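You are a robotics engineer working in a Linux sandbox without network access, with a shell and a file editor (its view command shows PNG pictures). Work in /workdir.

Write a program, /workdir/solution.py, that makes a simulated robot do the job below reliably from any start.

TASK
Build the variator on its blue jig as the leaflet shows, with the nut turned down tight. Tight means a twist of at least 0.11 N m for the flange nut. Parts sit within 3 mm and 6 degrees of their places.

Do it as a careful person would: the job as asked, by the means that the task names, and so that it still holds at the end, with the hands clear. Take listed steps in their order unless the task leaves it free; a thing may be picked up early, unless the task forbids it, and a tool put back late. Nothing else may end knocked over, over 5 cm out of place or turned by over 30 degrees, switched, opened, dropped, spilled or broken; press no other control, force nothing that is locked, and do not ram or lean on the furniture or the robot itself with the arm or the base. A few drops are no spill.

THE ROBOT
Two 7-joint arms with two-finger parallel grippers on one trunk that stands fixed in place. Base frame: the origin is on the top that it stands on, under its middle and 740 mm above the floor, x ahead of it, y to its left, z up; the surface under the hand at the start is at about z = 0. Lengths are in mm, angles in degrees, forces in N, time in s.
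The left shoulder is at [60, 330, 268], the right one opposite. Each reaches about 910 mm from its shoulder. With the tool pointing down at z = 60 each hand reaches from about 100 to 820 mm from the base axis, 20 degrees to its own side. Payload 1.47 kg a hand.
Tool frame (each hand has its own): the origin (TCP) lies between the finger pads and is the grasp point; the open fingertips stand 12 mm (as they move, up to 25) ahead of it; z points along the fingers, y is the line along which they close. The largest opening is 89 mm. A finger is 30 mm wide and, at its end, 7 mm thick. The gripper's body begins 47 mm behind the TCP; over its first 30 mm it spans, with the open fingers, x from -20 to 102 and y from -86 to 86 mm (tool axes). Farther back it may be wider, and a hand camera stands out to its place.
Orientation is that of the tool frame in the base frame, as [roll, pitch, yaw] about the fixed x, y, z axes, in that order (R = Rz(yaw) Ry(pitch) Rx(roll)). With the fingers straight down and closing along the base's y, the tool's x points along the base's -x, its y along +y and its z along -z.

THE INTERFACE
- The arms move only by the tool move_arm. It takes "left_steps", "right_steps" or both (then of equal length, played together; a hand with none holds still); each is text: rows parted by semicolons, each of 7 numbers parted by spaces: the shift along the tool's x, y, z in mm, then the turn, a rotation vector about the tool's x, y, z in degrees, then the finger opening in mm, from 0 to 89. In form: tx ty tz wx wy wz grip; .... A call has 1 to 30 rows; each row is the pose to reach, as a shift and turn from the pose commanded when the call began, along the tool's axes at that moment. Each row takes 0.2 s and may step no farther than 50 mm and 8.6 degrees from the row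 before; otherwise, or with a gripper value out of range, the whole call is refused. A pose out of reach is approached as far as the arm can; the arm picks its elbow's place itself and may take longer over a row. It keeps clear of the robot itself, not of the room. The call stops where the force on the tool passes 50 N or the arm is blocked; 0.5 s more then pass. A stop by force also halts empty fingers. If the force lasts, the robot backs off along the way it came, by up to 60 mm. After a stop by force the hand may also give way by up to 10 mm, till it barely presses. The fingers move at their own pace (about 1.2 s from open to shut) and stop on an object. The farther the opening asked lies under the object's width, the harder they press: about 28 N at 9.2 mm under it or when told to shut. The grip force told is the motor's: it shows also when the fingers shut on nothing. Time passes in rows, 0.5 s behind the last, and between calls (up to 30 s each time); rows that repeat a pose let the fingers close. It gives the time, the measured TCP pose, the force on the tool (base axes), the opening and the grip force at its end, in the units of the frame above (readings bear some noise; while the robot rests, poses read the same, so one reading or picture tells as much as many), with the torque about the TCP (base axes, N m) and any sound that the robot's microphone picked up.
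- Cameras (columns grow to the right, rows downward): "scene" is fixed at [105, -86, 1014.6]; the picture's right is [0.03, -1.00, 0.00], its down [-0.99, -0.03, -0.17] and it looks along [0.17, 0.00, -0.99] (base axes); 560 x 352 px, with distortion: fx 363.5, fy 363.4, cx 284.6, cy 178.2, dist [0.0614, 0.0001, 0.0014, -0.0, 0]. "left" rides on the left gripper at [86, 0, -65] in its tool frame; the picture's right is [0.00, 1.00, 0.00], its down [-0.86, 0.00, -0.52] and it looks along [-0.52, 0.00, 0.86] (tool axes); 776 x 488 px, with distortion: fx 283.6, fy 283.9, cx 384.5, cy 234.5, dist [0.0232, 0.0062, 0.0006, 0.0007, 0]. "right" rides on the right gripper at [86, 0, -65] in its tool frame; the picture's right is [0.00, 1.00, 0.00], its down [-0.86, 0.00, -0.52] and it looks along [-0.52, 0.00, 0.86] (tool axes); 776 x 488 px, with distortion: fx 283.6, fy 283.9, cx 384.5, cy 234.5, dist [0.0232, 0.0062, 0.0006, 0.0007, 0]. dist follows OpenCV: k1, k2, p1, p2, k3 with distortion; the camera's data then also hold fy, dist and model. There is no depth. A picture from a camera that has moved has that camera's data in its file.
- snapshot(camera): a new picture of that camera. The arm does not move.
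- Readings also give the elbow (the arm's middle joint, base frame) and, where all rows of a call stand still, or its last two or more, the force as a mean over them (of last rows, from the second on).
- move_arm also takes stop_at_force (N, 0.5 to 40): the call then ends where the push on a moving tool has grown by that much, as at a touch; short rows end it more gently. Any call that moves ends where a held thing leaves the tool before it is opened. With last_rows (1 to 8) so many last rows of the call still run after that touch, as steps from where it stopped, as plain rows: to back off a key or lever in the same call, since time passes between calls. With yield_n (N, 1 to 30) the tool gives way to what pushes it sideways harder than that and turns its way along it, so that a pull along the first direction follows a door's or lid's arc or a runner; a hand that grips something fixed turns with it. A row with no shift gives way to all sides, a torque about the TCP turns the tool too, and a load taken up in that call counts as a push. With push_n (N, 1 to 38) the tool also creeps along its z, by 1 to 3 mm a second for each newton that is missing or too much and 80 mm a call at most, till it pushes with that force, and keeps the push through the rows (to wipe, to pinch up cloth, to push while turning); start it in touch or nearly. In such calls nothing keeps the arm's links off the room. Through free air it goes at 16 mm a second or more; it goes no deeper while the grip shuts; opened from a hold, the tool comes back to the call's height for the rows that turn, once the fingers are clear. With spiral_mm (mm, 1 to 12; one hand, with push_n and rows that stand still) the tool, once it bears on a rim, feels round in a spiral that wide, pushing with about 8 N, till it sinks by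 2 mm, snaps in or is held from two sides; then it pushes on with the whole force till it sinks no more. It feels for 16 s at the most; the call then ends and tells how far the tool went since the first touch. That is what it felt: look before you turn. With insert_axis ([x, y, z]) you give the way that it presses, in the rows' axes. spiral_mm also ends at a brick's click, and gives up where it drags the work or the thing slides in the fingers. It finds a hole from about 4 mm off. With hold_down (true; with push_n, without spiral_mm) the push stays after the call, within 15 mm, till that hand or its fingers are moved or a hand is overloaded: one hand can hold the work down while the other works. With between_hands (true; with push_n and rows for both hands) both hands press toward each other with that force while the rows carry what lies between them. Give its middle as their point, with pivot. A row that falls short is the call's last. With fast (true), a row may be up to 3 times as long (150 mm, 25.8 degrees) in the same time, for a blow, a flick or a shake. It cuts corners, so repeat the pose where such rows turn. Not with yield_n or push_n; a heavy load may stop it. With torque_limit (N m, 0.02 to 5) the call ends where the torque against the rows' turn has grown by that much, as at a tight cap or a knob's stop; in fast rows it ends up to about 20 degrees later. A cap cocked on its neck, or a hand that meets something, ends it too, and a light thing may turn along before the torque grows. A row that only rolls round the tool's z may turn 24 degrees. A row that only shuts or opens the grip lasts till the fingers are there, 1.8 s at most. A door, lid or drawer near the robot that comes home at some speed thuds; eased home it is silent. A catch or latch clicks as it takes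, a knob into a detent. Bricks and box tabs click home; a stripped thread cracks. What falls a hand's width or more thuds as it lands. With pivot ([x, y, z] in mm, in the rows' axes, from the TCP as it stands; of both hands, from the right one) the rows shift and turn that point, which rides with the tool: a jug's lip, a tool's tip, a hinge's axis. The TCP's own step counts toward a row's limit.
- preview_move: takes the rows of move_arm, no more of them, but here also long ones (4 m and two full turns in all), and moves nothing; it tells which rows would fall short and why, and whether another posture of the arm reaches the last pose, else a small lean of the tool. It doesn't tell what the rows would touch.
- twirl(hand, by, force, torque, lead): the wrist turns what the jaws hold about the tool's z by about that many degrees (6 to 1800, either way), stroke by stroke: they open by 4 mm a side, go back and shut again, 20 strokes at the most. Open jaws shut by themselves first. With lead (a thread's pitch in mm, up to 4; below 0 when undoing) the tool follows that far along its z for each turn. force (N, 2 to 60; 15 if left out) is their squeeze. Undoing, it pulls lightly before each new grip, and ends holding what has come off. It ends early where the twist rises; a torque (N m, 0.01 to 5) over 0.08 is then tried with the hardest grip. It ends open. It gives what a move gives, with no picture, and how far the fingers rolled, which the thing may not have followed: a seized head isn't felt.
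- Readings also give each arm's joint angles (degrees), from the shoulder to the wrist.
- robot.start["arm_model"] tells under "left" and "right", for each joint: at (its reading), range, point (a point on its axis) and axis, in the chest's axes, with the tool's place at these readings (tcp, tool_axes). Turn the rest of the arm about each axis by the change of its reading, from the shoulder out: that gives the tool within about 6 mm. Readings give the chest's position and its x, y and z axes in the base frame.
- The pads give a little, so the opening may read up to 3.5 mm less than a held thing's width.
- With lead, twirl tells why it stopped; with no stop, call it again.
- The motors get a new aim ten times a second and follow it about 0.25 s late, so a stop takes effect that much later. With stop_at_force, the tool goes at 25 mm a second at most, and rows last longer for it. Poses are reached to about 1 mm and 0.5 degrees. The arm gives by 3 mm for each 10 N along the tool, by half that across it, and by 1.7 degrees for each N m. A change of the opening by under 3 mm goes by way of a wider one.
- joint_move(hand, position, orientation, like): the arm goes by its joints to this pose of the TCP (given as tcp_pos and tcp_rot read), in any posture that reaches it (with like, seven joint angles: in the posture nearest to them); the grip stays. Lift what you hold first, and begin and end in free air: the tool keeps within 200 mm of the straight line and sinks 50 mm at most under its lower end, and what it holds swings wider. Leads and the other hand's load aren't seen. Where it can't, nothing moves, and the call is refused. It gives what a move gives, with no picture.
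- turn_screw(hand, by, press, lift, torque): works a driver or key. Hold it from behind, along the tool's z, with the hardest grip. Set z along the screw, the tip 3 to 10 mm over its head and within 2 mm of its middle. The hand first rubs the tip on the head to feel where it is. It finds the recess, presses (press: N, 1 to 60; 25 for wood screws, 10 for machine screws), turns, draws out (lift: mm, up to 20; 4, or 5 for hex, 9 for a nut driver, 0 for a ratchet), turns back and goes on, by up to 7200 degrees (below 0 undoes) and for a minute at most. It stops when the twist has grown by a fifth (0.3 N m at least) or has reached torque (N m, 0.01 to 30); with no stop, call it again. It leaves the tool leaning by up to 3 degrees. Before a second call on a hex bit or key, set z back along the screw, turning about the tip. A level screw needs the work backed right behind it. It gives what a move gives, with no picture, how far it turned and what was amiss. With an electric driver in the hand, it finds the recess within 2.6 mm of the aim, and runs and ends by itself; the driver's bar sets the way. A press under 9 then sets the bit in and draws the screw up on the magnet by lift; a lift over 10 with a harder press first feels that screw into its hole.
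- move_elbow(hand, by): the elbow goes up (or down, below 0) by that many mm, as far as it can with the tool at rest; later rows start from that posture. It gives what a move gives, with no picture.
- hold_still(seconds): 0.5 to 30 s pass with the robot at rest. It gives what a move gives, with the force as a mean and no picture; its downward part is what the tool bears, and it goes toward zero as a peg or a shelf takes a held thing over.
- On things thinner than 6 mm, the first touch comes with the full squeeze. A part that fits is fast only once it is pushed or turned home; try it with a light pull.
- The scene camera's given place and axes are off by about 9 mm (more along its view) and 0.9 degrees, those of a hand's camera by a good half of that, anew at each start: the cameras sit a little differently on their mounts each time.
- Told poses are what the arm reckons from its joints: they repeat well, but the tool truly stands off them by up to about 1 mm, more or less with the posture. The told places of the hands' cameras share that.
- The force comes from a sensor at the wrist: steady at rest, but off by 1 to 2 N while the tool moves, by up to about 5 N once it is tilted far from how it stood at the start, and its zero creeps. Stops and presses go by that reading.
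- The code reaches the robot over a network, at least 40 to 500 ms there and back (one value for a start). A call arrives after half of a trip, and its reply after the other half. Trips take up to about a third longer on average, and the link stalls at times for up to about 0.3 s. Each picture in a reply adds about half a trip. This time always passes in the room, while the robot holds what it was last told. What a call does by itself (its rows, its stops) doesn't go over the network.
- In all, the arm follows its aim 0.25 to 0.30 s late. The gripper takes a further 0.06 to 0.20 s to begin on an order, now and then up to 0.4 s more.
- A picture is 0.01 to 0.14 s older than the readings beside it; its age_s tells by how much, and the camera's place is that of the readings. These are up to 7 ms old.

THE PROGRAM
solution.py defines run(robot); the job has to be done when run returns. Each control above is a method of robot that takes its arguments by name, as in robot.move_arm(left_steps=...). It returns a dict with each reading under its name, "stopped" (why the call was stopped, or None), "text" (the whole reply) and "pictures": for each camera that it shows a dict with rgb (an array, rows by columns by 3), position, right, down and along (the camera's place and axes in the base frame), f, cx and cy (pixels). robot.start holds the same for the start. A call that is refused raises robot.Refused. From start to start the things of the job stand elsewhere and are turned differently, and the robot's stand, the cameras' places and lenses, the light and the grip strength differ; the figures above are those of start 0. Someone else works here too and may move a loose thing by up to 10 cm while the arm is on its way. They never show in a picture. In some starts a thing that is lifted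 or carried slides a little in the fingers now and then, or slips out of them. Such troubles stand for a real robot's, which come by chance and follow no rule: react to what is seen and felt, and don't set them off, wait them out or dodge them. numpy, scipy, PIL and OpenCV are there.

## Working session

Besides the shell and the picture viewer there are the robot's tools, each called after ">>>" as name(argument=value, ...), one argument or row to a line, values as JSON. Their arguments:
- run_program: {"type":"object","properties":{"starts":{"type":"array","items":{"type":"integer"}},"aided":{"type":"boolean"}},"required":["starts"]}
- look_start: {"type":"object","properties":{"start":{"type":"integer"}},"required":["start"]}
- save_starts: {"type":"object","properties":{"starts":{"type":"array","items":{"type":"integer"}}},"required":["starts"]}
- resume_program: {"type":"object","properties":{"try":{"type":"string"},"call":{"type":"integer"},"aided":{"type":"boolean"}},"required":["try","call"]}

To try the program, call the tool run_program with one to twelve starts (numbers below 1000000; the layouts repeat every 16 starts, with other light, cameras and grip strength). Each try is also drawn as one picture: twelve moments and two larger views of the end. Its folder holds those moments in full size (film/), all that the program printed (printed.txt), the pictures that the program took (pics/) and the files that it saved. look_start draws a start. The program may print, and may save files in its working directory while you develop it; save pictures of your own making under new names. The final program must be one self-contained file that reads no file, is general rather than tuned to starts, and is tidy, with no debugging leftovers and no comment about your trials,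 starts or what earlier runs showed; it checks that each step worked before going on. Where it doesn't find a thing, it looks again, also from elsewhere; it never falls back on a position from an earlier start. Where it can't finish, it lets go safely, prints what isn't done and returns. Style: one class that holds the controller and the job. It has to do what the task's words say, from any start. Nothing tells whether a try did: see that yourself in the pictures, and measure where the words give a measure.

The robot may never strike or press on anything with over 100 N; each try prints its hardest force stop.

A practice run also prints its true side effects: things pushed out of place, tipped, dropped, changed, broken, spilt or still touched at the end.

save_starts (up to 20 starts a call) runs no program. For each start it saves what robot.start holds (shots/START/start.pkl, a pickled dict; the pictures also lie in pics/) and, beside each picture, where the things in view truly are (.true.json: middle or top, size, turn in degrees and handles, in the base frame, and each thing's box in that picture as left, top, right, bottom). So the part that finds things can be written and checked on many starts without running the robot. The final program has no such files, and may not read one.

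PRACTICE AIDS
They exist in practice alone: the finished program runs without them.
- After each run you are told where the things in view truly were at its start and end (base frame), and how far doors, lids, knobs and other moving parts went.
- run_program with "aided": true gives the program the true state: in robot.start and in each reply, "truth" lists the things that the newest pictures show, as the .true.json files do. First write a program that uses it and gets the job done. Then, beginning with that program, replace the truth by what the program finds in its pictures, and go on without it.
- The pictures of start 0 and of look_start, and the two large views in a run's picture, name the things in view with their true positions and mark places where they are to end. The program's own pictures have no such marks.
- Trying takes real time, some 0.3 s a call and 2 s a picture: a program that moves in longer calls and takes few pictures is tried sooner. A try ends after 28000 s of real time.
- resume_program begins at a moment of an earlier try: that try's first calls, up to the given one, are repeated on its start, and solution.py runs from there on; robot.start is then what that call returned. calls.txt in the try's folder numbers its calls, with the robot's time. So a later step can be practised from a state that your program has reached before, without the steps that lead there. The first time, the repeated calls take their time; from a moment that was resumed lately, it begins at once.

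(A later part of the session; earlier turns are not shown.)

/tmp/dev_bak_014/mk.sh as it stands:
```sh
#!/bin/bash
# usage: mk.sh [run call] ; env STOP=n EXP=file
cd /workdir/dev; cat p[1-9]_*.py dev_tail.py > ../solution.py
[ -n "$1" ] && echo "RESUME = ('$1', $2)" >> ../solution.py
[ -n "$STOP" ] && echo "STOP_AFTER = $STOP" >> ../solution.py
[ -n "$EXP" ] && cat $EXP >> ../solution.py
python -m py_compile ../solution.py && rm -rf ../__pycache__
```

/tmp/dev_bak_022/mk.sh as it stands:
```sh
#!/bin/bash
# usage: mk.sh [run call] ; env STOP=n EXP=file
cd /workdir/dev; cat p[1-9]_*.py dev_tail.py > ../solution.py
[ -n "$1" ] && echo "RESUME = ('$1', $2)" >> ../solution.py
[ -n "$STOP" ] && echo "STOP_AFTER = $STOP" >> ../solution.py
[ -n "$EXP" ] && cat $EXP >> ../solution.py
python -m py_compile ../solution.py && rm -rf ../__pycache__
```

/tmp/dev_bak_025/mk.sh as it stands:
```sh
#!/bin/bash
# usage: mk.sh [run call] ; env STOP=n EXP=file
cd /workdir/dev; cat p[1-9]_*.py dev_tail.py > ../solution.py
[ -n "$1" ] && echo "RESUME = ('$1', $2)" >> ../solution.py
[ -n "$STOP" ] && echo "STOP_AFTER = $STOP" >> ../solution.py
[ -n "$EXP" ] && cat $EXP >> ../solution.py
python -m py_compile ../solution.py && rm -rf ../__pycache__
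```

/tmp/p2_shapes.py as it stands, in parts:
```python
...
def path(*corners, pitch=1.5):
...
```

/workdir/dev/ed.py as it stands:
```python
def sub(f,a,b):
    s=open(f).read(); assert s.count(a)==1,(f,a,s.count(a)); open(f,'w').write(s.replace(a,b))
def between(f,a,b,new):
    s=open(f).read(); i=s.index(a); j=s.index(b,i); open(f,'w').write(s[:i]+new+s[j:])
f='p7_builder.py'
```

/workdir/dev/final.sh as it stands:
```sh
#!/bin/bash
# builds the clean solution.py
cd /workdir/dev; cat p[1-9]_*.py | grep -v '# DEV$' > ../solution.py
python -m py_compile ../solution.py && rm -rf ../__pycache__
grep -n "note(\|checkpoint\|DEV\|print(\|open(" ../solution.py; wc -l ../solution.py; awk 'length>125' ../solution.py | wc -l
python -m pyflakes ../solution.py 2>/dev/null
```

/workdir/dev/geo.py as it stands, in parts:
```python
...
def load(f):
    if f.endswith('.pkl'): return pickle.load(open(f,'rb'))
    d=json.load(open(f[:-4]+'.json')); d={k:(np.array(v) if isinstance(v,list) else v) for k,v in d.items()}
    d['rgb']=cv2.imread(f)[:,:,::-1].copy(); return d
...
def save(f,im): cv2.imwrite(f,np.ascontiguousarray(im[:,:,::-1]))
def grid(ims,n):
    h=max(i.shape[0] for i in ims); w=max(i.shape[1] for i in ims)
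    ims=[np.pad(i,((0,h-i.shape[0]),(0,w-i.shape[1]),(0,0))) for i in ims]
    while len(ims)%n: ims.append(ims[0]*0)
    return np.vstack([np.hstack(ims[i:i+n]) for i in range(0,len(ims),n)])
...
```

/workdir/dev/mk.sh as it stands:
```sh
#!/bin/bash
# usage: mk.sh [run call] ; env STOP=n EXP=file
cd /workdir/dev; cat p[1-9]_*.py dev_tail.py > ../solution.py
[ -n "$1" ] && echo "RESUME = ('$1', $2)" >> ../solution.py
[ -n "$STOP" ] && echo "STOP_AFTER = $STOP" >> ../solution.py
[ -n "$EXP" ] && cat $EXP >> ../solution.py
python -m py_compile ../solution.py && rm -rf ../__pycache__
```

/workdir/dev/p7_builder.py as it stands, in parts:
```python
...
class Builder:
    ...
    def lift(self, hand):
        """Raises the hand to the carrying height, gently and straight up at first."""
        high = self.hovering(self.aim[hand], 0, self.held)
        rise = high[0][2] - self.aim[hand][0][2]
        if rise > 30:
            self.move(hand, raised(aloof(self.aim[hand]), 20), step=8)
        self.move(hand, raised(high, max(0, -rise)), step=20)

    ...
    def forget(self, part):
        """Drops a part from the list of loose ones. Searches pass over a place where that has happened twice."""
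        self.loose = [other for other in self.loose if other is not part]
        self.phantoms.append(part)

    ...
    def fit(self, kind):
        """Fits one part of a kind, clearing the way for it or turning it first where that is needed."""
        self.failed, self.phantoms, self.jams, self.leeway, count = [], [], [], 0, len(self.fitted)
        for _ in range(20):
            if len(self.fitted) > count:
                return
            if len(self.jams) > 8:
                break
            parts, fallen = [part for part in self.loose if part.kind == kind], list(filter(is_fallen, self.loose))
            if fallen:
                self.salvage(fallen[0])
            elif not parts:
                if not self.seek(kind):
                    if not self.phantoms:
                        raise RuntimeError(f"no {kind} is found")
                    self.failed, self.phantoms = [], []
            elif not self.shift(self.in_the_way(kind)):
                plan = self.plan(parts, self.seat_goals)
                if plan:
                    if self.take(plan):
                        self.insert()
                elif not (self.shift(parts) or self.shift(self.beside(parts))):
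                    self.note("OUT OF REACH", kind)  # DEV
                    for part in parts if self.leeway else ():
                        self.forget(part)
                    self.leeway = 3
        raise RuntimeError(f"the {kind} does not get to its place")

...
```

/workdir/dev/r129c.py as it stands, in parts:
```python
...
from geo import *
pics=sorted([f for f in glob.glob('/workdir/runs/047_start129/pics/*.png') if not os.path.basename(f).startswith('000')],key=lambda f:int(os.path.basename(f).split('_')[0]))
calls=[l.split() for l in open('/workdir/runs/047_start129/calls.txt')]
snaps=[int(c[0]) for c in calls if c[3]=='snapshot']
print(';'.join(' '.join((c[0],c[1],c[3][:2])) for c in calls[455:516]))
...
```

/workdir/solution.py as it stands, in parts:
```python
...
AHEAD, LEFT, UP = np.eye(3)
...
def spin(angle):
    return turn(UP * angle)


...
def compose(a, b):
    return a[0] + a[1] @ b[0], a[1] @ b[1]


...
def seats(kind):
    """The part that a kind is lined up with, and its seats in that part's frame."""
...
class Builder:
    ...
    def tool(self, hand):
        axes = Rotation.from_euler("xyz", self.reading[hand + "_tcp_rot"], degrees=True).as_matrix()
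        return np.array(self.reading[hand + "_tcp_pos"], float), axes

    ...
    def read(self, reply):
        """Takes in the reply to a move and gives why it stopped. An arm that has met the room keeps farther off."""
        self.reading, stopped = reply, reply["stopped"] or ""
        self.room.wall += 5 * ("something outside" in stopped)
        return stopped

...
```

View /workdir/dev/a.png

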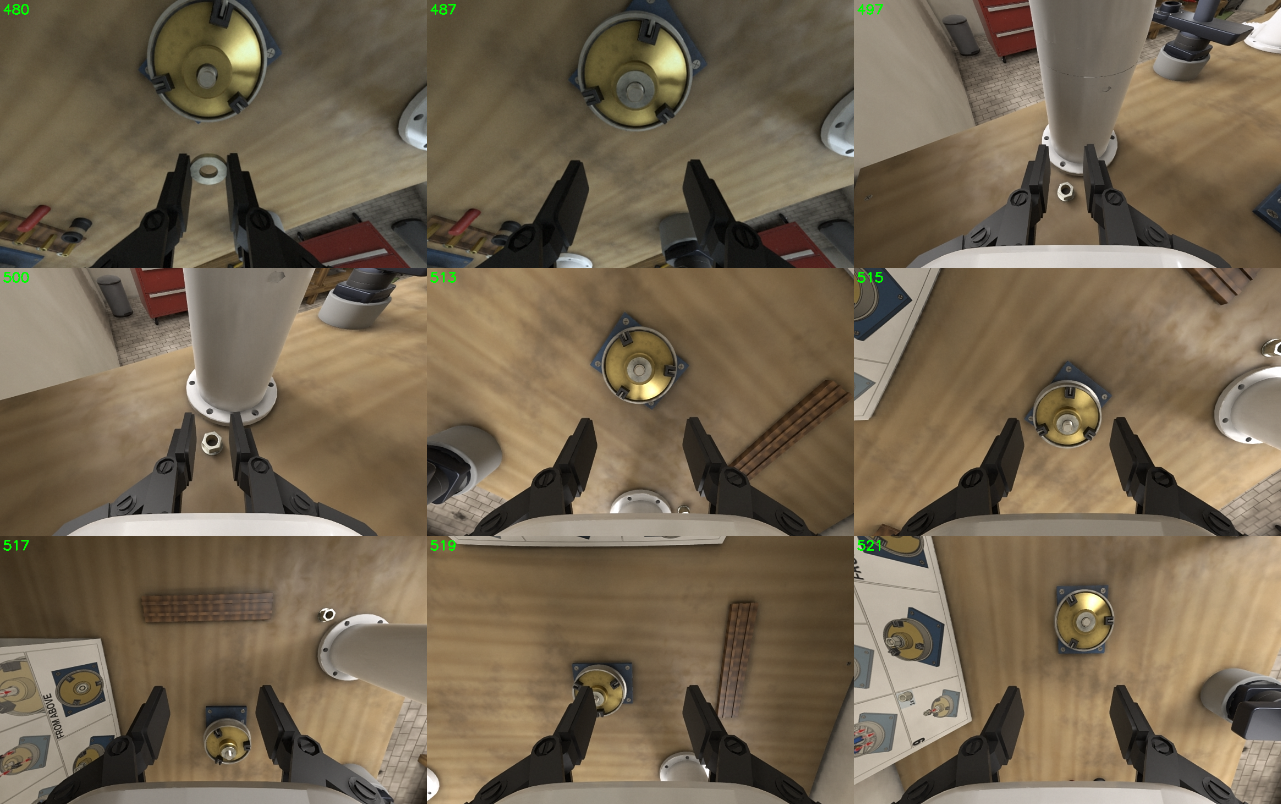

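```bash
cd /workdir/dev; cat > mk129.py <<'EOF'
import pickle,numpy as np
exec(open('/tmp/solution_v3.py').read())
st=pickle.load(open('/tmp/st129.pk','rb')); st.pop('reading')
nut=[p for p in st['loose'] if p.kind=='nut'][0]; st['loose']=[nut]
j=st['fitted'][0].pose; A=j[1]@spin(180)
P=lambda z:(j[0]+UP*z,A)
f=st['fitted']+[Record(kind='spacer',pose=P(16)),Record(kind='bush',pose=P(22)),Record(kind='pulley',pose=P(22))]
f+=[Record(kind='roller',pose=compose(P(22),s)) for s in seats('roller')[1]]
f+=[Record(kind='ramp',pose=P(44))]+[Record(kind='guide',pose=compose(P(22),s)) for s in seats('guide')[1]]+[Record(kind='washer',pose=P(65))]
st['fitted']=f
pickle.dump(st,open('/tmp/state_129.pk','wb'))
EOF
python mk129.py; cp /tmp/state_129.pk /workdir/runs/047_start129/state_0.pk
cat > x10.py <<'EOF'
RESUME = ('047_start129', 0, 503)
def EXPERIMENT(b):
    print(b.reading['text'][:1500])
    print(b.tool('right'))
    raise SystemExit
EOF
EXP=x10.py ./mk.sh; tail -8 ../solution.py
```

```text
    except Exception: print(traceback.format_exc()[-700:])
    import resource
    print('fitted', len(b.fitted) - 1, 't', b.reading['t'], 'calls', b.robot.n, 'MB', resource.getrusage(0).ru_maxrss // 1024)
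RESUME = ('047_start129', 0, 503)
def EXPERIMENT(b):
    print(b.reading['text'][:1500])
    print(b.tool('right'))
    raise SystemExit
```

>>> resume_program(
  try="047_start129",
  call=503,
)

```text
start 129: the program ran to its end; ended at 770 s after 0 calls; force stops 0; side effects: none; picture: runs/049_start129/film.png
truly, at the start (base frame, mm): spacer ring middle [197.0, -294.0, 3.0], turned 86.0 degrees; pulley bush middle [383.0, -44.0, 20.0], turned 125.0 degrees; pulley half middle [444.0, -141.0, 17.0], turned -161.0 degrees; ramp plate middle [355.0, 173.0, 11.0], turned 81.0 degrees; roller weight middle [436.0, -493.0, 9.0], turned 13.0 degrees; roller weight middle [287.0, -98.0, 17.0], turned 64.0 degrees; roller weight middle [406.0, -266.0, 9.0], turned 134.0 degrees; roller weight middle [462.0, -428.0, 7.0], turned -120.0 degrees; roller weight middle [295.0, -241.0, 9.0], turned 97.0 degrees; roller weight middle [397.0, 47.0, 9.0], turned 178.0 degrees; slide guide middle [396.0, -324.0, 9.0], turned -90.0 degrees; slide guide middle [162.0, -175.0, 9.0], turned -111.0 degrees; slide guide middle [192.0, -82.0, 9.0], turned -64.0 degrees; thick washer middle [186.0, 32.0, 2.0], turned 110.0 degrees; grooved batten middle [337.0, -410.0, 7.0], turned -88.0 degrees; variator leaflet middle [639.0, -145.0, 133.0], turned -90.0 degrees
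truly, at the end (base frame, mm): pulley bush middle [300.0, -145.0, 42.0], turned 86.0 degrees; pulley half middle [300.0, -145.0, 39.0], turned 152.0 degrees; ramp plate middle [300.0, -145.0, 54.0], turned 33.0 degrees; roller weight middle [323.0, -157.0, 37.0], turned -28.0 degrees; roller weight middle [278.0, -158.0, 37.0], turned 31.0 degrees; roller weight middle [301.0, -171.0, 37.0], turned 91.0 degrees; roller weight middle [299.0, -119.0, 37.0], turned -87.0 degrees; roller weight middle [322.0, -131.0, 37.0], turned -149.0 degrees; roller weight middle [277.0, -132.0, 37.0], turned -28.0 degrees; slide guide middle [318.0, -112.0, 49.0], turned 63.0 degrees; slide guide middle [263.0, -146.0, 49.0], turned -177.0 degrees; slide guide middle [320.0, -176.0, 49.0], turned -58.0 degrees; thick washer middle [300.0, -145.0, 67.0], turned 122.0 degrees; flange nut middle [122.0, -393.0, 7.0], turned 77.0 degrees; grooved batten middle [337.0, -408.0, 7.0], turned -89.0 degrees; reed valve middle [420.0, 375.0, 31.0], turned -90.0 degrees
t: 770.4
left_tcp_pos: [329.7, 399.8, 330.1]
left_tcp_rot: [180.0, -0.2, -0.2]
left_wrist_force: [-0.1, -0.2, 0.3]
left_ft_torque: [0.02, 0.0, -0.02]
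left_grip_width: 69.9
left_finger_force: 0.1
left_joint angles: [-13.8, -39.5, -0.6, 134.2, -0.3, 85.1, -14.4]
left_elbow: [-81.9, 296.1, 528.1]
right_tcp_pos: [144.4, -403.3, 26.2]
right_tcp_rot: [-179.9, -70.0, 152.5]
right_wrist_force: [-0.2, 0.6, -1.4]
right_ft_torque: [0.06, 0.18, 0.08]
right_grip_width: 27.8
right_finger_force: 0.0
right_joint angles: [4.4, 32.3, -32.2, 142.9, 9.2, 80.8, 164.1]
right_elbow: [256.3, -343.1, 491.9]
right hand out of reach, approached as far as the arm can: row 4 (row 4: the arm would meet the robot's body; short by 3.0 mm and 0.0 degrees)
right joints allow a turn about the tool's z of: [60.0, 0.0]
chest position: [0.2, 0.0, 268.0]
chest axes: [[1.0, 0.0, 0.0], [0.0, 1.0, 0.0], [0.0, 0.0, 1.0]]
(array([ 144.4, -403.3,   26.2]), array([[-0.3 ,  0.46, -0.83],
       [ 0.16,  0.89,  0.43],
       [ 0.94, -0.  , -0.34]]))
fitted 14 t 770.4 calls 503 MB 113
```

```bash
cd /workdir/dev; grep -n -B2 -A5 "for part in parts if self.leeway" p7_builder.py; python - <<'EOF'
from ed import sub
sub('p7_builder.py','''                    for part in parts if self.leeway else ():
                        self.forget(part)
''','''                    if self.leeway:
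                        self.failed = []
                        for part in parts:
                            self.forget(part)
''')
EOF
cat p[1-9]_*.py | grep -v '# DEV$' > /tmp/solution_v3.py; diff /tmp/solution_v2.py /tmp/solution_v3.py
cat > x10.py <<'EOF'
RESUME = ('047_start129', 0, 503)
def EXPERIMENT(b):
    b.lift('right')
    b.parked = {'left'}
    b.fit('nut')
    print('nut fitted')
EOF
EXP=x10.py ./mk.sh
```

```text
830-                elif not (self.shift(parts) or self.shift(self.beside(parts))):
831-                    self.note("OUT OF REACH", kind)  # DEV
832:                    for part in parts if self.leeway else ():
833-                        self.forget(part)
834-                    self.leeway = 3
835-        raise RuntimeError(f"the {kind} does not get to its place")
836-
837-    def build(self):
901c901,903
<     for angle, lean, x in itertools.product(range(0, 360, 15), leans, (0, -9, 9, -12.5, 12.5)):
---
>     stances = [(angle, lean) for angle in range(0, 360, 5) for lean in leans
>                if angle % 15 == 0 or (kind == "nut" and lean < -65)]  # beside a column few headings are in reach
>     for (angle, lean), x in itertools.product(stances, (0, -9, 9, -12.5, 12.5)):
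1766,1767c1768,1771
<                     for part in parts if self.leeway else ():
<                         self.forget(part)
---
>                     if self.leeway:
>                         self.failed = []
>                         for part in parts:
>                             self.forget(part)
```

>>> resume_program(
  try="047_start129",
  call=503,
)

```text
start 129: the program ran to its end; ended at 1041 s after 86 calls; force stops 0; side effects: none; picture: runs/050_start129/film.png
truly, at the start (base frame, mm): spacer ring middle [197.0, -294.0, 3.0], turned 86.0 degrees; pulley bush middle [383.0, -44.0, 20.0], turned 125.0 degrees; pulley half middle [444.0, -141.0, 17.0], turned -161.0 degrees; ramp plate middle [355.0, 173.0, 11.0], turned 81.0 degrees; roller weight middle [436.0, -493.0, 9.0], turned 13.0 degrees; roller weight middle [287.0, -98.0, 17.0], turned 64.0 degrees; roller weight middle [406.0, -266.0, 9.0], turned 134.0 degrees; roller weight middle [462.0, -428.0, 7.0], turned -120.0 degrees; roller weight middle [295.0, -241.0, 9.0], turned 97.0 degrees; roller weight middle [397.0, 47.0, 9.0], turned 178.0 degrees; slide guide middle [396.0, -324.0, 9.0], turned -90.0 degrees; slide guide middle [162.0, -175.0, 9.0], turned -111.0 degrees; slide guide middle [192.0, -82.0, 9.0], turned -64.0 degrees; thick washer middle [186.0, 32.0, 2.0], turned 110.0 degrees; grooved batten middle [337.0, -410.0, 7.0], turned -88.0 degrees; variator leaflet middle [639.0, -145.0, 133.0], turned -90.0 degrees
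truly, at the end (base frame, mm): pulley half middle [300.0, -145.0, 38.0], turned 152.0 degrees; ramp plate middle [300.0, -145.0, 54.0], turned 33.0 degrees; slide guide middle [318.0, -112.0, 49.0], turned 63.0 degrees; slide guide middle [263.0, -146.0, 49.0], turned -177.0 degrees; slide guide middle [320.0, -176.0, 49.0], turned -58.0 degrees; thick washer middle [300.0, -145.0, 67.0], turned 123.0 degrees; flange nut middle [300.0, -145.0, 75.0], turned -56.0 degrees; grooved batten middle [337.0, -408.0, 7.0], turned -89.0 degrees; reed valve middle [420.0, 375.0, 31.0], turned -90.0 degrees; head washer middle [310.0, 374.0, 15.0], turned -90.0 degrees; head washer middle [350.0, 374.0, 15.0], turned -90.0 degrees; sleeve nut middle [310.0, 328.0, 18.0], turned -56.0 degrees; sleeve nut middle [350.0, 328.0, 18.0], turned -39.0 degrees; head washer middle [270.0, 374.0, 15.0], turned -90.0 degrees; short spark plug middle [420.0, 295.0, 45.0], turned -90.0 degrees; sleeve nut middle [270.0, 328.0, 18.0], turned -73.0 degrees
nut fitted
fitted 15 t 1041.1 calls 589 MB 148
```

```bash
cd /workdir/dev; ./final.sh; cmp ../solution.py /tmp/solution_v3.py && echo same; cp ../solution.py solution_v3.py.txt; cd ../runs; for d in 043_* 047_*; do echo $d $(stat -c %y $d/solution.py | cut -c12-19) $(stat -c %y $d/pics/000_scene.png | cut -c12-19) $(stat -c %y $d/film.png | cut -c12-19); done; grep "PLAN\|OUT" 050_start129/log.txt
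```

```text
1780:            print("The variator is built and its nut is tight.")
1782:            print(f"Stopped: {error}. Not done: {', '.join(STEPS[len(self.fitted[1:]):])}.")
1790 ../solution.py
0
same
043_start108 08:06:28 00:00:00 00:00:00
043_start109 08:06:28 00:00:00 00:00:00
047_start110 09:22:28 00:00:00 00:00:00
047_start111 09:22:30 00:00:00 00:00:00
047_start122 09:23:31 00:00:00 00:00:00
047_start123 09:23:27 00:00:00 00:00:00
047_start124 09:21:43 00:00:00 00:00:00
047_start125 09:21:39 00:00:00 00:00:00
047_start126 09:21:42 00:00:00 00:00:00
047_start127 09:21:39 00:00:00 00:00:00
047_start128 09:23:33 00:00:00 00:00:00
047_start129 09:23:26 00:00:00 00:00:00
047_start130 09:22:33 00:00:00 00:00:00
047_start131 09:22:26 00:00:00 00:00:00
505 773s PLAN nut table_goals right 112.48 [140.89 -404.09 26.31] -34.93 -70.00
558 840s PLAN nut seat_goals right 2.82 [274.93 55.03 28.99] -134.88 -0.00
```

>>> run_program(
  starts=[137,138,139,140,141,142,143,144,145,146],
)

```text
start 137: the program ran to its end; ended at 1097 s after 500 calls; force stops 0; side effects: none; picture: runs/051_start137/film.png
truly, at the start (base frame, mm): spacer ring middle [194.0, -160.0, 3.0], turned -118.0 degrees; pulley bush middle [431.0, 76.0, 20.0], turned -161.0 degrees; pulley half middle [181.0, 134.0, 17.0], turned 143.0 degrees; ramp plate middle [444.0, 222.0, 11.0], turned 117.0 degrees; roller weight middle [182.0, -10.0, 9.0], turned 5.0 degrees; roller weight middle [204.0, -153.0, 15.0], turned -121.0 degrees; roller weight middle [448.0, -37.0, 9.0], turned -50.0 degrees; roller weight middle [402.0, -29.0, 9.0], turned 33.0 degrees; roller weight middle [391.0, -91.0, 9.0], turned -141.0 degrees; roller weight middle [331.0, -196.0, 9.0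], turned -22.0 degrees; slide guide middle [161.0, -352.0, 9.0], turned 61.0 degrees; slide guide middle [472.0, -108.0, 9.0], turned 12.0 degrees; slide guide middle [495.0, 15.0, 9.0], turned -165.0 degrees; thick washer middle [487.0, -178.0, 2.0], turned 22.0 degrees; flange nut middle [310.0, -142.0, 7.0], turned 73.0 degrees; grooved batten middle [340.0, -280.0, 7.0], turned -90.0 degrees
truly, at the end (base frame, mm): pulley half middle [300.0, -45.0, 38.0], turned 149.0 degrees; ramp plate middle [300.0, -45.0, 54.0], turned 149.0 degrees; slide guide middle [262.0, -44.0, 49.0], turned 179.0 degrees; slide guide middle [319.0, -13.0, 49.0], turned 59.0 degrees; slide guide middle [318.0, -77.0, 49.0], turned -61.0 degrees; thick washer middle [300.0, -45.0, 67.0], turned 86.0 degrees; flange nut middle [300.0, -45.0, 75.0], turned 14.0 degrees; short spark plug middle [420.0, 395.0, 45.0], turned -90.0 degrees; sleeve nut middle [310.0, 428.0, 18.0], turned -56.0 degrees; sleeve nut middle [350.0, 428.0, 18.0], turned -39.0 degrees; plug cap middle [320.0, 355.0, 18.0], turned -90.0 degrees; sleeve nut middle [270.0, 428.0, 18.0], turned -73.0 degrees; reed valve middle [420.0, 475.0, 31.0], turned -90.0 degrees; head washer middle [310.0, 474.0, 15.0], turned -90.0 degrees; head washer middle [350.0, 474.0, 15.0], turned -90.0 degrees; inlet stub middle [250.0, 355.0, 15.0], turned -90.0 degrees
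The variator is built and its nut is tight.

start 138: the program ran to its end; ended at 866 s after 412 calls; force stops 0; side effects: none; picture: runs/051_start138/film.png
truly, at the start (base frame, mm): spacer ring middle [320.0, 98.0, 3.0], turned -31.0 degrees; pulley bush middle [192.0, 17.0, 20.0], turned 37.0 degrees; pulley half middle [228.0, 203.0, 17.0], turned -179.0 degrees; ramp plate middle [401.0, 290.0, 11.0], turned 69.0 degrees; roller weight middle [381.0, -76.0, 9.0], turned -4.0 degrees; roller weight middle [195.0, -41.0, 9.0], turned -48.0 degrees; roller weight middle [256.0, 90.0, 9.0], turned 22.0 degrees; roller weight middle [333.0, -386.0, 9.0], turned 119.0 degrees; roller weight middle [259.0, -205.0, 9.0], turned -105.0 degrees; roller weight middle [396.0, -171.0, 9.0], turned 166.0 degrees; slide guide middle [502.0, 28.0, 9.0], turned -177.0 degrees; slide guide middle [417.0, 53.0, 9.0], turned 72.0 degrees; slide guide middle [413.0, -394.0, 9.0], turned 122.0 degrees; thick washer middle [339.0, -153.0, 2.0], turned 113.0 degrees; flange nut middle [501.0, -101.0, 7.0], turned -140.0 degrees; grooved batten middle [340.0, -280.0, 7.0], turned -90.0 degrees
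truly, at the end (base frame, mm): pulley half middle [300.0, -45.0, 38.0], turned 150.0 degrees; ramp plate middle [300.0, -45.0, 54.0], turned 31.0 degrees; slide guide middle [263.0, -45.0, 49.0], turned -177.0 degrees; slide guide middle [319.0, -78.0, 49.0], turned -59.0 degrees; slide guide middle [318.0, -13.0, 49.0], turned 58.0 degrees; thick washer middle [301.0, -45.0, 67.0], turned 88.0 degrees; flange nut middle [300.0, -45.0, 75.0], turned 122.0 degrees; short spark plug middle [420.0, 395.0, 45.0], turned -90.0 degrees; sleeve nut middle [350.0, 428.0, 18.0], turned -39.0 degrees; sleeve nut middle [310.0, 428.0, 18.0], turned -56.0 degrees; plug cap middle [320.0, 355.0, 18.0], turned -90.0 degrees; sleeve nut middle [270.0, 428.0, 18.0], turned -73.0 degrees; reed valve middle [420.0, 475.0, 31.0], turned -90.0 degrees; head washer middle [350.0, 474.0, 15.0], turned -90.0 degrees; head washer middle [310.0, 474.0, 15.0], turned -90.0 degrees; inlet stub middle [250.0, 355.0, 15.0], turned -90.0 degrees
The variator is built and its nut is tight.

start 139: the program ran to its end; ended at 738 s after 400 calls; force stops 0; side effects: none; picture: runs/051_start139/film.png
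truly, at the start (base frame, mm): spacer ring middle [394.0, -102.0, 3.0], turned 42.0 degrees; pulley bush middle [233.0, 57.0, 20.0], turned -75.0 degrees; pulley half middle [182.0, 172.0, 17.0], turned -115.0 degrees; ramp plate middle [420.0, 149.0, 11.0], turned -16.0 degrees; roller weight middle [371.0, -215.0, 9.0], turned 151.0 degrees; roller weight middle [491.0, -118.0, 9.0], turned -4.0 degrees; roller weight middle [197.0, -68.0, 9.0], turned 114.0 degrees; roller weight middle [130.0, -218.0, 9.0], turned 55.0 degrees; roller weight middle [130.0, -110.0, 9.0], turned 179.0 degrees; roller weight middle [323.0, -219.0, 9.0], turned 48.0 degrees; slide guide middle [290.0, 46.0, 9.0], turned -43.0 degrees; slide guide middle [443.0, -65.0, 9.0], turned 58.0 degrees; slide guide middle [196.0, 29.0, 9.0], turned -113.0 degrees; thick washer middle [491.0, -18.0, 2.0], turned 170.0 degrees; flange nut middle [273.0, -140.0, 7.0], turned 176.0 degrees; grooved batten middle [340.0, -280.0, 7.0], turned -90.0 degrees
truly, at the end (base frame, mm): pulley half middle [300.0, -45.0, 38.0], turned 153.0 degrees; ramp plate middle [300.0, -45.0, 54.0], turned 32.0 degrees; slide guide middle [320.0, -76.0, 49.0], turned -57.0 degrees; slide guide middle [317.0, -12.0, 49.0], turned 63.0 degrees; slide guide middle [262.0, -46.0, 49.0], turned -178.0 degrees; thick washer middle [300.0, -45.0, 67.0], turned -168.0 degrees; flange nut middle [300.0, -45.0, 75.0], turned 168.0 degrees; short spark plug middle [420.0, 395.0, 45.0], turned -90.0 degrees; sleeve nut middle [310.0, 428.0, 18.0], turned -56.0 degrees; sleeve nut middle [350.0, 428.0, 18.0], turned -39.0 degrees; plug cap middle [320.0, 355.0, 18.0], turned -90.0 degrees; sleeve nut middle [270.0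, 428.0, 18.0], turned -73.0 degrees; reed valve middle [420.0, 475.0, 31.0], turned -90.0 degrees; head washer middle [310.0, 474.0, 15.0], turned -90.0 degrees; head washer middle [350.0, 474.0, 15.0], turned -90.0 degrees; inlet stub middle [250.0, 355.0, 15.0], turned -90.0 degrees
The variator is built and its nut is tight.

start 140: the program ran to its end; ended at 936 s after 478 calls; force stops 0; side effects: none; picture: runs/051_start140/film.png
truly, at the start (base frame, mm): spacer ring middle [233.0, -179.0, 3.0], turned 94.0 degrees; pulley bush middle [368.0, 88.0, 20.0], turned -16.0 degrees; pulley half middle [294.0, 261.0, 17.0], turned -174.0 degrees; ramp plate middle [450.0, -144.0, 11.0], turned 7.0 degrees; roller weight middle [250.0, 60.0, 9.0], turned 138.0 degrees; roller weight middle [209.0, -36.0, 9.0], turned -160.0 degrees; roller weight middle [229.0, -99.0, 9.0], turned 73.0 degrees; roller weight middle [385.0, -55.0, 9.0], turned -180.0 degrees; roller weight middle [313.0, -25.0, 17.0], turned -40.0 degrees; roller weight middle [476.0, 1.0, 9.0], turned 58.0 degrees; slide guide middle [180.0, -340.0, 9.0], turned 115.0 degrees; slide guide middle [422.0, -432.0, 9.0], turned -36.0 degrees; slide guide middle [166.0, -14.0, 9.0], turned -173.0 degrees; thick washer middle [312.0, -225.0, 2.0], turned -13.0 degrees; flange nut middle [488.0, -271.0, 7.0], turned 115.0 degrees; grooved batten middle [340.0, -280.0, 7.0], turned -90.0 degrees
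truly, at the end (base frame, mm): pulley half middle [300.0, -45.0, 38.0], turned 151.0 degrees; ramp plate middle [300.0, -44.0, 54.0], turned 30.0 degrees; slide guide middle [263.0, -46.0, 49.0], turned -178.0 degrees; slide guide middle [319.0, -12.0, 49.0], turned 61.0 degrees; slide guide middle [319.0, -77.0, 49.0], turned -59.0 degrees; thick washer middle [300.0, -45.0, 67.0], turned -57.0 degrees; flange nut middle [300.0, -45.0, 75.0], turned 122.0 degrees; short spark plug middle [420.0, 395.0, 45.0], turned -90.0 degrees; sleeve nut middle [350.0, 428.0, 18.0], turned -39.0 degrees; sleeve nut middle [310.0, 428.0, 18.0], turned -56.0 degrees; plug cap middle [320.0, 355.0, 18.0], turned -90.0 degrees; sleeve nut middle [270.0, 428.0, 18.0], turned -73.0 degrees; reed valve middle [420.0, 475.0, 31.0], turned -90.0 degrees; head washer middle [350.0, 474.0, 15.0], turned -90.0 degrees; head washer middle [310.0, 474.0, 15.0], turned -90.0 degrees; inlet stub middle [250.0, 355.0, 15.0], turned -90.0 degrees
The variator is built and its nut is tight.

start 141: the program ran to its end; ended at 964 s after 474 calls; force stops 0; side effects: none; picture: runs/051_start141/film.png
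truly, at the start (base frame, mm): spacer ring middle [244.0, -135.0, 3.0], turned 137.0 degrees; pulley bush middle [125.0, 159.0, 20.0], turned -110.0 degrees; pulley half middle [383.0, -67.0, 17.0], turned -173.0 degrees; ramp plate middle [394.0, 191.0, 11.0], turned 164.0 degrees; roller weight middle [355.0, -162.0, 9.0], turned -108.0 degrees; roller weight middle [119.0, 34.0, 9.0], turned 33.0 degrees; roller weight middle [351.0, -238.0, 20.0], turned -74.0 degrees; roller weight middle [410.0, -167.0, 9.0], turned -138.0 degrees; roller weight middle [104.0, -99.0, 9.0], turned -145.0 degrees; roller weight middle [173.0, -120.0, 9.0], turned -23.0 degrees; slide guide middle [70.0, -168.0, 9.0], turned 174.0 degrees; slide guide middle [194.0, -82.0, 9.0], turned 103.0 degrees; slide guide middle [199.0, 123.0, 9.0], turned 40.0 degrees; thick washer middle [270.0, 134.0, 2.0], turned 153.0 degrees; flange nut middle [486.0, -315.0, 7.0], turned -156.0 degrees; grooved batten middle [289.0, -234.0, 7.0], turned -94.0 degrees
truly, at the end (base frame, mm): pulley bush middle [250.0, 5.0, 42.0], turned -33.0 degrees; pulley half middle [250.0, 5.0, 38.0], turned -83.0 degrees; ramp plate middle [250.0, 4.0, 54.0], turned 157.0 degrees; slide guide middle [212.0, 0.0, 49.0], turned -175.0 degrees; slide guide middle [272.0, -26.0, 49.0], turned -53.0 degrees; slide guide middle [265.0, 39.0, 49.0], turned 67.0 degrees; thick washer middle [250.0, 5.0, 67.0], turned 141.0 degrees; flange nut middle [250.0, 5.0, 75.0], turned -111.0 degrees; short spark plug middle [370.0, 445.0, 45.0], turned -90.0 degrees; plug cap middle [270.0, 405.0, 18.0], turned -90.0 degrees; reed valve middle [370.0, 525.0, 31.0], turned -90.0 degrees; plug holder middle [370.0,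 486.0, 17.0], turned -90.0 degrees; inlet stub middle [200.0, 405.0, 15.0], turned -90.0 degrees; nut board middle [240.0, 500.0, 7.0], turned -90.0 degrees; sleeve nut middle [180.0, 478.0, 18.0], turned -90.0 degrees; grooved batten middle [288.0, -234.0, 7.0], turned -94.0 degrees
The variator is built and its nut is tight.

start 142: the program ran to its end; ended at 901 s after 474 calls; force stops 0; side effects: none; picture: runs/051_start142/film.png
truly, at the start (base frame, mm): spacer ring middle [283.0, -203.0, 3.0], turned 119.0 degrees; pulley bush middle [327.0, 106.0, 20.0], turned 30.0 degrees; pulley half middle [122.0, 167.0, 17.0], turned 4.0 degrees; ramp plate middle [409.0, 260.0, 11.0], turned 97.0 degrees; roller weight middle [324.0, -26.0, 17.0], turned -43.0 degrees; roller weight middle [196.0, -294.0, 9.0], turned 129.0 degrees; roller weight middle [250.0, 64.0, 9.0], turned -168.0 degrees; roller weight middle [509.0, -313.0, 9.0], turned 38.0 degrees; roller weight middle [331.0, -345.0, 9.0], turned -114.0 degrees; roller weight middle [353.0, 57.0, 9.0], turned 98.0 degrees; slide guide middle [223.0, 17.0, 9.0], turned 18.0 degrees; slide guide middle [393.0, 6.0, 9.0], turned -32.0 degrees; slide guide middle [365.0, -394.0, 9.0], turned 14.0 degrees; thick washer middle [398.0, -61.0, 2.0], turned 154.0 degrees; flange nut middle [469.0, 29.0, 7.0], turned -71.0 degrees; grooved batten middle [340.0, -280.0, 7.0], turned -90.0 degrees
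truly, at the end (base frame, mm): pulley half middle [300.0, -45.0, 38.0], turned -91.0 degrees; ramp plate middle [300.0, -45.0, 54.0], turned 28.0 degrees; slide guide middle [319.0, -14.0, 49.0], turned 60.0 degrees; slide guide middle [318.0, -78.0, 49.0], turned -61.0 degrees; slide guide middle [262.0, -45.0, 49.0], turned -180.0 degrees; thick washer middle [300.0, -45.0, 67.0], turned 162.0 degrees; flange nut middle [300.0, -45.0, 75.0], turned -107.0 degrees; short spark plug middle [420.0, 395.0, 45.0], turned -90.0 degrees; plug cap middle [320.0, 355.0, 18.0], turned -90.0 degrees; reed valve middle [420.0, 475.0, 31.0], turned -90.0 degrees; inlet stub middle [250.0, 355.0, 15.0], turned -90.0 degrees; sleeve nut middle [230.0, 428.0, 18.0], turned -90.0 degrees; plug holder middle [420.0, 436.0, 17.0], turned -90.0 degrees; nut board middle [290.0, 450.0, 7.0], turned -90.0 degrees; grooved batten middle [340.0, -280.0, 7.0], turned -90.0 degrees
The variator is built and its nut is tight.

start 143: the program ran to its end; ended at 984 s after 521 calls; force stops 0; side effects: none; picture: runs/051_start143/film.png
truly, at the start (base frame, mm): spacer ring middle [87.0, -122.0, 3.0], turned -35.0 degrees; pulley bush middle [373.0, -172.0, 20.0], turned -20.0 degrees; pulley half middle [291.0, 199.0, 17.0], turned -13.0 degrees; ramp plate middle [432.0, 50.0, 11.0], turned 149.0 degrees; roller weight middle [329.0, -370.0, 9.0], turned -8.0 degrees; roller weight middle [429.0, -86.0, 9.0], turned -136.0 degrees; roller weight middle [227.0, -406.0, 9.0], turned 93.0 degrees; roller weight middle [456.0, -48.0, 9.0], turned 95.0 degrees; roller weight middle [400.0, -323.0, 9.0], turned -160.0 degrees; roller weight middle [307.0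, -226.0, 7.0], turned 17.0 degrees; slide guide middle [153.0, -21.0, 9.0], turned -90.0 degrees; slide guide middle [469.0, -151.0, 9.0], turned -125.0 degrees; slide guide middle [115.0, -40.0, 9.0], turned -140.0 degrees; thick washer middle [94.0, -199.0, 2.0], turned 1.0 degrees; flange nut middle [439.0, -380.0, 7.0], turned 64.0 degrees; grooved batten middle [315.0, -273.0, 7.0], turned -90.0 degrees
truly, at the end (base frame, mm): pulley half middle [300.0, -45.0, 38.0], turned 25.0 degrees; ramp plate middle [300.0, -45.0, 54.0], turned 145.0 degrees; slide guide middle [316.0, -79.0, 49.0], turned -65.0 degrees; slide guide middle [322.0, -14.0, 49.0], turned 55.0 degrees; slide guide middle [263.0, -41.0, 49.0], turned 175.0 degrees; thick washer middle [300.0, -44.0, 67.0], turned -46.0 degrees; flange nut middle [300.0, -45.0, 75.0], turned 70.0 degrees; short spark plug middle [420.0, 395.0, 45.0], turned -90.0 degrees; sleeve nut middle [350.0, 428.0, 18.0], turned -39.0 degrees; sleeve nut middle [310.0, 428.0, 18.0], turned -56.0 degrees; plug cap middle [320.0, 355.0, 18.0], turned -90.0 degrees; reed valve middle [420.0, 475.0, 31.0], turned -90.0 degrees; head washer middle [350.0, 474.0, 15.0], turned -90.0 degrees; inlet stub middle [250.0, 355.0, 15.0], turned -90.0 degrees; plug holder middle [420.0, 436.0, 17.0], turned -90.0 degrees; nut board middle [290.0, 450.0, 7.0], turned -90.0 degrees
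The variator is built and its nut is tight.

start 144: the program ran to its end; ended at 822 s after 458 calls; force stops 0; side effects: none; picture: runs/051_start144/film.png
truly, at the start (base frame, mm): spacer ring middle [501.0, -219.0, 3.0], turned -85.0 degrees; pulley bush middle [158.0, -43.0, 20.0], turned 163.0 degrees; pulley half middle [321.0, 7.0, 17.0], turned 178.0 degrees; ramp plate middle [396.0, 153.0, 11.0], turned 160.0 degrees; roller weight middle [235.0, -252.0, 9.0], turned 57.0 degrees; roller weight middle [236.0, -14.0, 9.0], turned 68.0 degrees; roller weight middle [201.0, -73.0, 9.0], turned -58.0 degrees; roller weight middle [469.0, -47.0, 9.0], turned -96.0 degrees; roller weight middle [450.0, -108.0, 9.0], turned -166.0 degrees; roller weight middle [305.0, -236.0, 9.0], turned -65.0 degrees; slide guide middle [360.0, -447.0, 9.0], turned -143.0 degrees; slide guide middle [423.0, -216.0, 9.0], turned 149.0 degrees; thick washer middle [393.0, -153.0, 2.0], turned 68.0 degrees; flange nut middle [424.0, 25.0, 7.0], turned -86.0 degrees; variator leaflet middle [640.0, -180.0, 133.0], turned -91.0 degrees; grooved batten middle [340.0, -380.0, 7.0], turned -90.0 degrees
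truly, at the end (base frame, mm): pulley half middle [300.0, -145.0, 38.0], turned 158.0 degrees; ramp plate middle [300.0, -145.0, 54.0], turned 158.0 degrees; slide guide middle [263.0, -149.0, 49.0], turned -171.0 degrees; slide guide middle [314.0, -110.0, 49.0], turned 67.0 degrees; slide guide middle [323.0, -174.0, 49.0], turned -52.0 degrees; thick washer middle [300.0, -144.0, 67.0], turned 85.0 degrees; flange nut middle [300.0, -145.0, 75.0], turned -106.0 degrees; reed valve middle [420.0, 375.0, 31.0], turned -90.0 degrees; head washer middle [310.0, 374.0, 15.0], turned -90.0 degrees; head washer middle [350.0, 374.0, 15.0], turned -90.0 degrees; sleeve nut middle [310.0, 328.0, 18.0], turned -56.0 degrees; sleeve nut middle [350.0, 328.0, 18.0], turned -39.0 degrees; head washer middle [270.0, 374.0, 15.0], turned -90.0 degrees; short spark plug middle [420.0, 295.0, 45.0], turned -90.0 degrees; sleeve nut middle [270.0, 328.0, 18.0], turned -73.0 degrees; head washer middle [230.0, 374.0, 15.0], turned -90.0 degrees
The variator is built and its nut is tight.

start 145: the program ran to its end; ended at 1063 s after 590 calls; force stops 0; side effects: none; picture: runs/051_start145/film.png
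truly, at the start (base frame, mm): spacer ring middle [197.0, -294.0, 3.0], turned 86.0 degrees; pulley bush middle [383.0, -44.0, 20.0], turned 125.0 degrees; pulley half middle [445.0, -141.0, 17.0], turned -161.0 degrees; ramp plate middle [355.0, 173.0, 11.0], turned 81.0 degrees; roller weight middle [436.0, -493.0, 9.0], turned 13.0 degrees; roller weight middle [287.0, -98.0, 17.0], turned 64.0 degrees; roller weight middle [406.0, -266.0, 9.0], turned 134.0 degrees; roller weight middle [463.0, -428.0, 7.0], turned -120.0 degrees; roller weight middle [295.0, -241.0, 9.0], turned 97.0 degrees; roller weight middle [397.0, 47.0, 9.0], turned 178.0 degrees; slide guide middle [396.0, -324.0, 9.0], turned -90.0 degrees; slide guide middle [162.0, -175.0, 9.0], turned -111.0 degrees; slide guide middle [192.0, -82.0, 9.0], turned -64.0 degrees; thick washer middle [186.0, 32.0, 2.0], turned 110.0 degrees; grooved batten middle [338.0, -410.0, 7.0], turned -88.0 degrees; variator leaflet middle [639.0, -145.0, 133.0], turned -90.0 degrees
truly, at the end (base frame, mm): pulley half middle [301.0, -145.0, 38.0], turned 153.0 degrees; ramp plate middle [300.0, -145.0, 54.0], turned 34.0 degrees; slide guide middle [318.0, -111.0, 49.0], turned 64.0 degrees; slide guide middle [264.0, -147.0, 49.0], turned -177.0 degrees; slide guide middle [321.0, -177.0, 49.0], turned -56.0 degrees; thick washer middle [301.0, -145.0, 67.0], turned 138.0 degrees; flange nut middle [300.0, -145.0, 75.0], turned -52.0 degrees; reed valve middle [420.0, 375.0, 31.0], turned -90.0 degrees; head washer middle [350.0, 374.0, 15.0], turned -90.0 degrees; head washer middle [310.0, 374.0, 15.0], turned -90.0 degrees; sleeve nut middle [350.0, 328.0, 18.0], turned -39.0 degrees; sleeve nut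 middle [310.0, 328.0, 18.0], turned -56.0 degrees; head washer middle [270.0, 374.0, 15.0], turned -90.0 degrees; short spark plug middle [420.0, 295.0, 45.0], turned -90.0 degrees; sleeve nut middle [270.0, 328.0, 18.0], turned -73.0 degrees; head washer middle [230.0, 374.0, 15.0], turned -90.0 degrees
The variator is built and its nut is tight.

start 146: the program ran to its end; ended at 1046 s after 579 calls; force stops 0; side effects: none; picture: runs/051_start146/film.png
truly, at the start (base frame, mm): spacer ring middle [163.0, 148.0, 3.0], turned 108.0 degrees; pulley bush middle [411.0, -85.0, 20.0], turned -126.0 degrees; pulley half middle [278.0, 126.0, 17.0], turned -92.0 degrees; ramp plate middle [320.0, 258.0, 11.0], turned -140.0 degrees; roller weight middle [339.0, 4.0, 17.0], turned -27.0 degrees; roller weight middle [470.0, -220.0, 9.0], turned -55.0 degrees; roller weight middle [333.0, -198.0, 9.0], turned -3.0 degrees; roller weight middle [322.0, -371.0, 9.0], turned 65.0 degrees; roller weight middle [261.0, -161.0, 9.0], turned -10.0 degrees; roller weight middle [488.0, -305.0, 9.0], turned 36.0 degrees; slide guide middle [482.0, -94.0, 9.0], turned 138.0 degrees; slide guide middle [369.0, -227.0, 9.0], turned 22.0 degrees; slide guide middle [380.0, 39.0, 9.0], turned -163.0 degrees; thick washer middle [415.0, -202.0, 2.0], turned -92.0 degrees; flange nut middle [175.0, -146.0, 7.0], turned 1.0 degrees; grooved batten middle [340.0, -280.0, 7.0], turned -90.0 degrees
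truly, at the end (base frame, mm): pulley half middle [300.0, -45.0, 38.0], turned -88.0 degrees; ramp plate middle [300.0, -45.0, 54.0], turned 151.0 degrees; slide guide middle [262.0, -46.0, 49.0], turned -178.0 degrees; slide guide middle [318.0, -13.0, 49.0], turned 61.0 degrees; slide guide middle [320.0, -77.0, 49.0], turned -58.0 degrees; thick washer middle [300.0, -45.0, 67.0], turned -46.0 degrees; flange nut middle [300.0, -45.0, 75.0], turned -11.0 degrees; short spark plug middle [420.0, 395.0, 45.0], turned -90.0 degrees; sleeve nut middle [350.0, 428.0, 18.0], turned -39.0 degrees; sleeve nut middle [310.0, 428.0, 18.0], turned -56.0 degrees; plug cap middle [320.0, 355.0, 18.0], turned -90.0 degrees; reed valve middle [420.0, 475.0, 31.0], turned -90.0 degrees; inlet stub middle [250.0, 355.0, 15.0], turned -90.0 degrees; plug holder middle [420.0, 436.0, 17.0], turned -90.0 degrees; nut board middle [290.0, 450.0, 7.0], turned -90.0 degrees; grooved batten middle [340.0, -280.0, 7.0], turned -90.0 degrees
The variator is built and its nut is tight.
```

```bash
cd /workdir/dev; python rollers.py 051; cat > ep.py <<'EOF'
import glob,os,numpy as np,cv2,json
from geo import *
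ims=[]
for run in sorted(glob.glob('/workdir/runs/051_*')):
    pics=sorted([f for f in glob.glob(run+'/pics/*.png') if not os.path.basename(f).startswith('000')],key=lambda f:int(os.path.basename(f).split('_')[0]))
    calls=[l.split() for l in open(run+'/calls.txt')]
    snaps=[int(c[0]) for c in calls if c[3]=='snapshot']
    zs=[json.load(open(f[:-4]+'.json'))['position'][2] for f in pics]
    look=[abs(z-240)<1.5 or abs(z-300)<1.5 for z in zs]
    eps=[k for k in range(15,len(zs)) if look[k] and not look[k-1]]
    print(run[-3:],[(snaps[k],sum(1 for _ in __import__('itertools').takewhile(bool,look[k:]))) for k in eps],'twirls',sum(c[3]=='twirl' for c in calls))
    for k in eps:
        print('    ',' '.join(c[3][:2] for c in calls[snaps[k-2]-1:snaps[k]]))
        for i in (k-2,k-1,k):
            im=load(pics[i])['rgb'][:,88:688].copy(); cv2.putText(im,run[-3:]+' '+str(snaps[i]),(5,40),0,1.3,(0,255,0),3); ims.append(cv2.resize(im,None,fx=0.45,fy=0.45,interpolation=cv2.INTER_AREA))
print(len(ims))
if ims:
    save('b.png',grid(ims[:30],6))
    if len(ims)>30: save('c.png',grid(ims[30:60],6))
EOF
python ep.py
```

```text
137 [(61, 2), (316, 2)] twirls 4
     sn mo mo sn mo mo mo mo mo jo jo jo mo mo mo jo sn
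     sn mo mo sn mo mo mo mo mo jo jo mo mo mo jo sn
138 [] twirls 4
139 [] twirls 4
140 [(87, 2)] twirls 4
     sn mo mo sn mo mo mo mo mo mo mo mo mo jo sn
141 [] twirls 4
142 [(100, 2)] twirls 4
     sn mo mo sn mo mo mo mo mo mo mo mo jo sn
143 [(285, 2)] twirls 4
     sn mo mo sn mo mo mo mo mo jo jo jo jo jo jo jo jo jo jo mo mo mo mo mo jo jo jo jo jo jo jo jo jo jo mo mo mo mo mo mo mo jo jo sn
144 [(197, 2)] twirls 4
     sn mo mo sn mo mo mo mo mo jo mo mo mo jo jo sn
145 [(104, 2)] twirls 4
     sn mo mo sn mo mo mo mo mo mo mo mo mo jo sn
146 [(78, 2), (98, 22), (222, 2), (404, 2)] twirls 4
     sn mo mo sn mo mo mo mo mo mo mo mo mo jo sn
     sn mo mo sn mo mo mo mo mo mo jo mo mo mo jo sn
     sn mo mo sn mo mo mo mo mo jo jo mo mo mo jo sn
     sn mo mo sn mo mo mo mo mo jo jo mo mo mo jo sn
33
```

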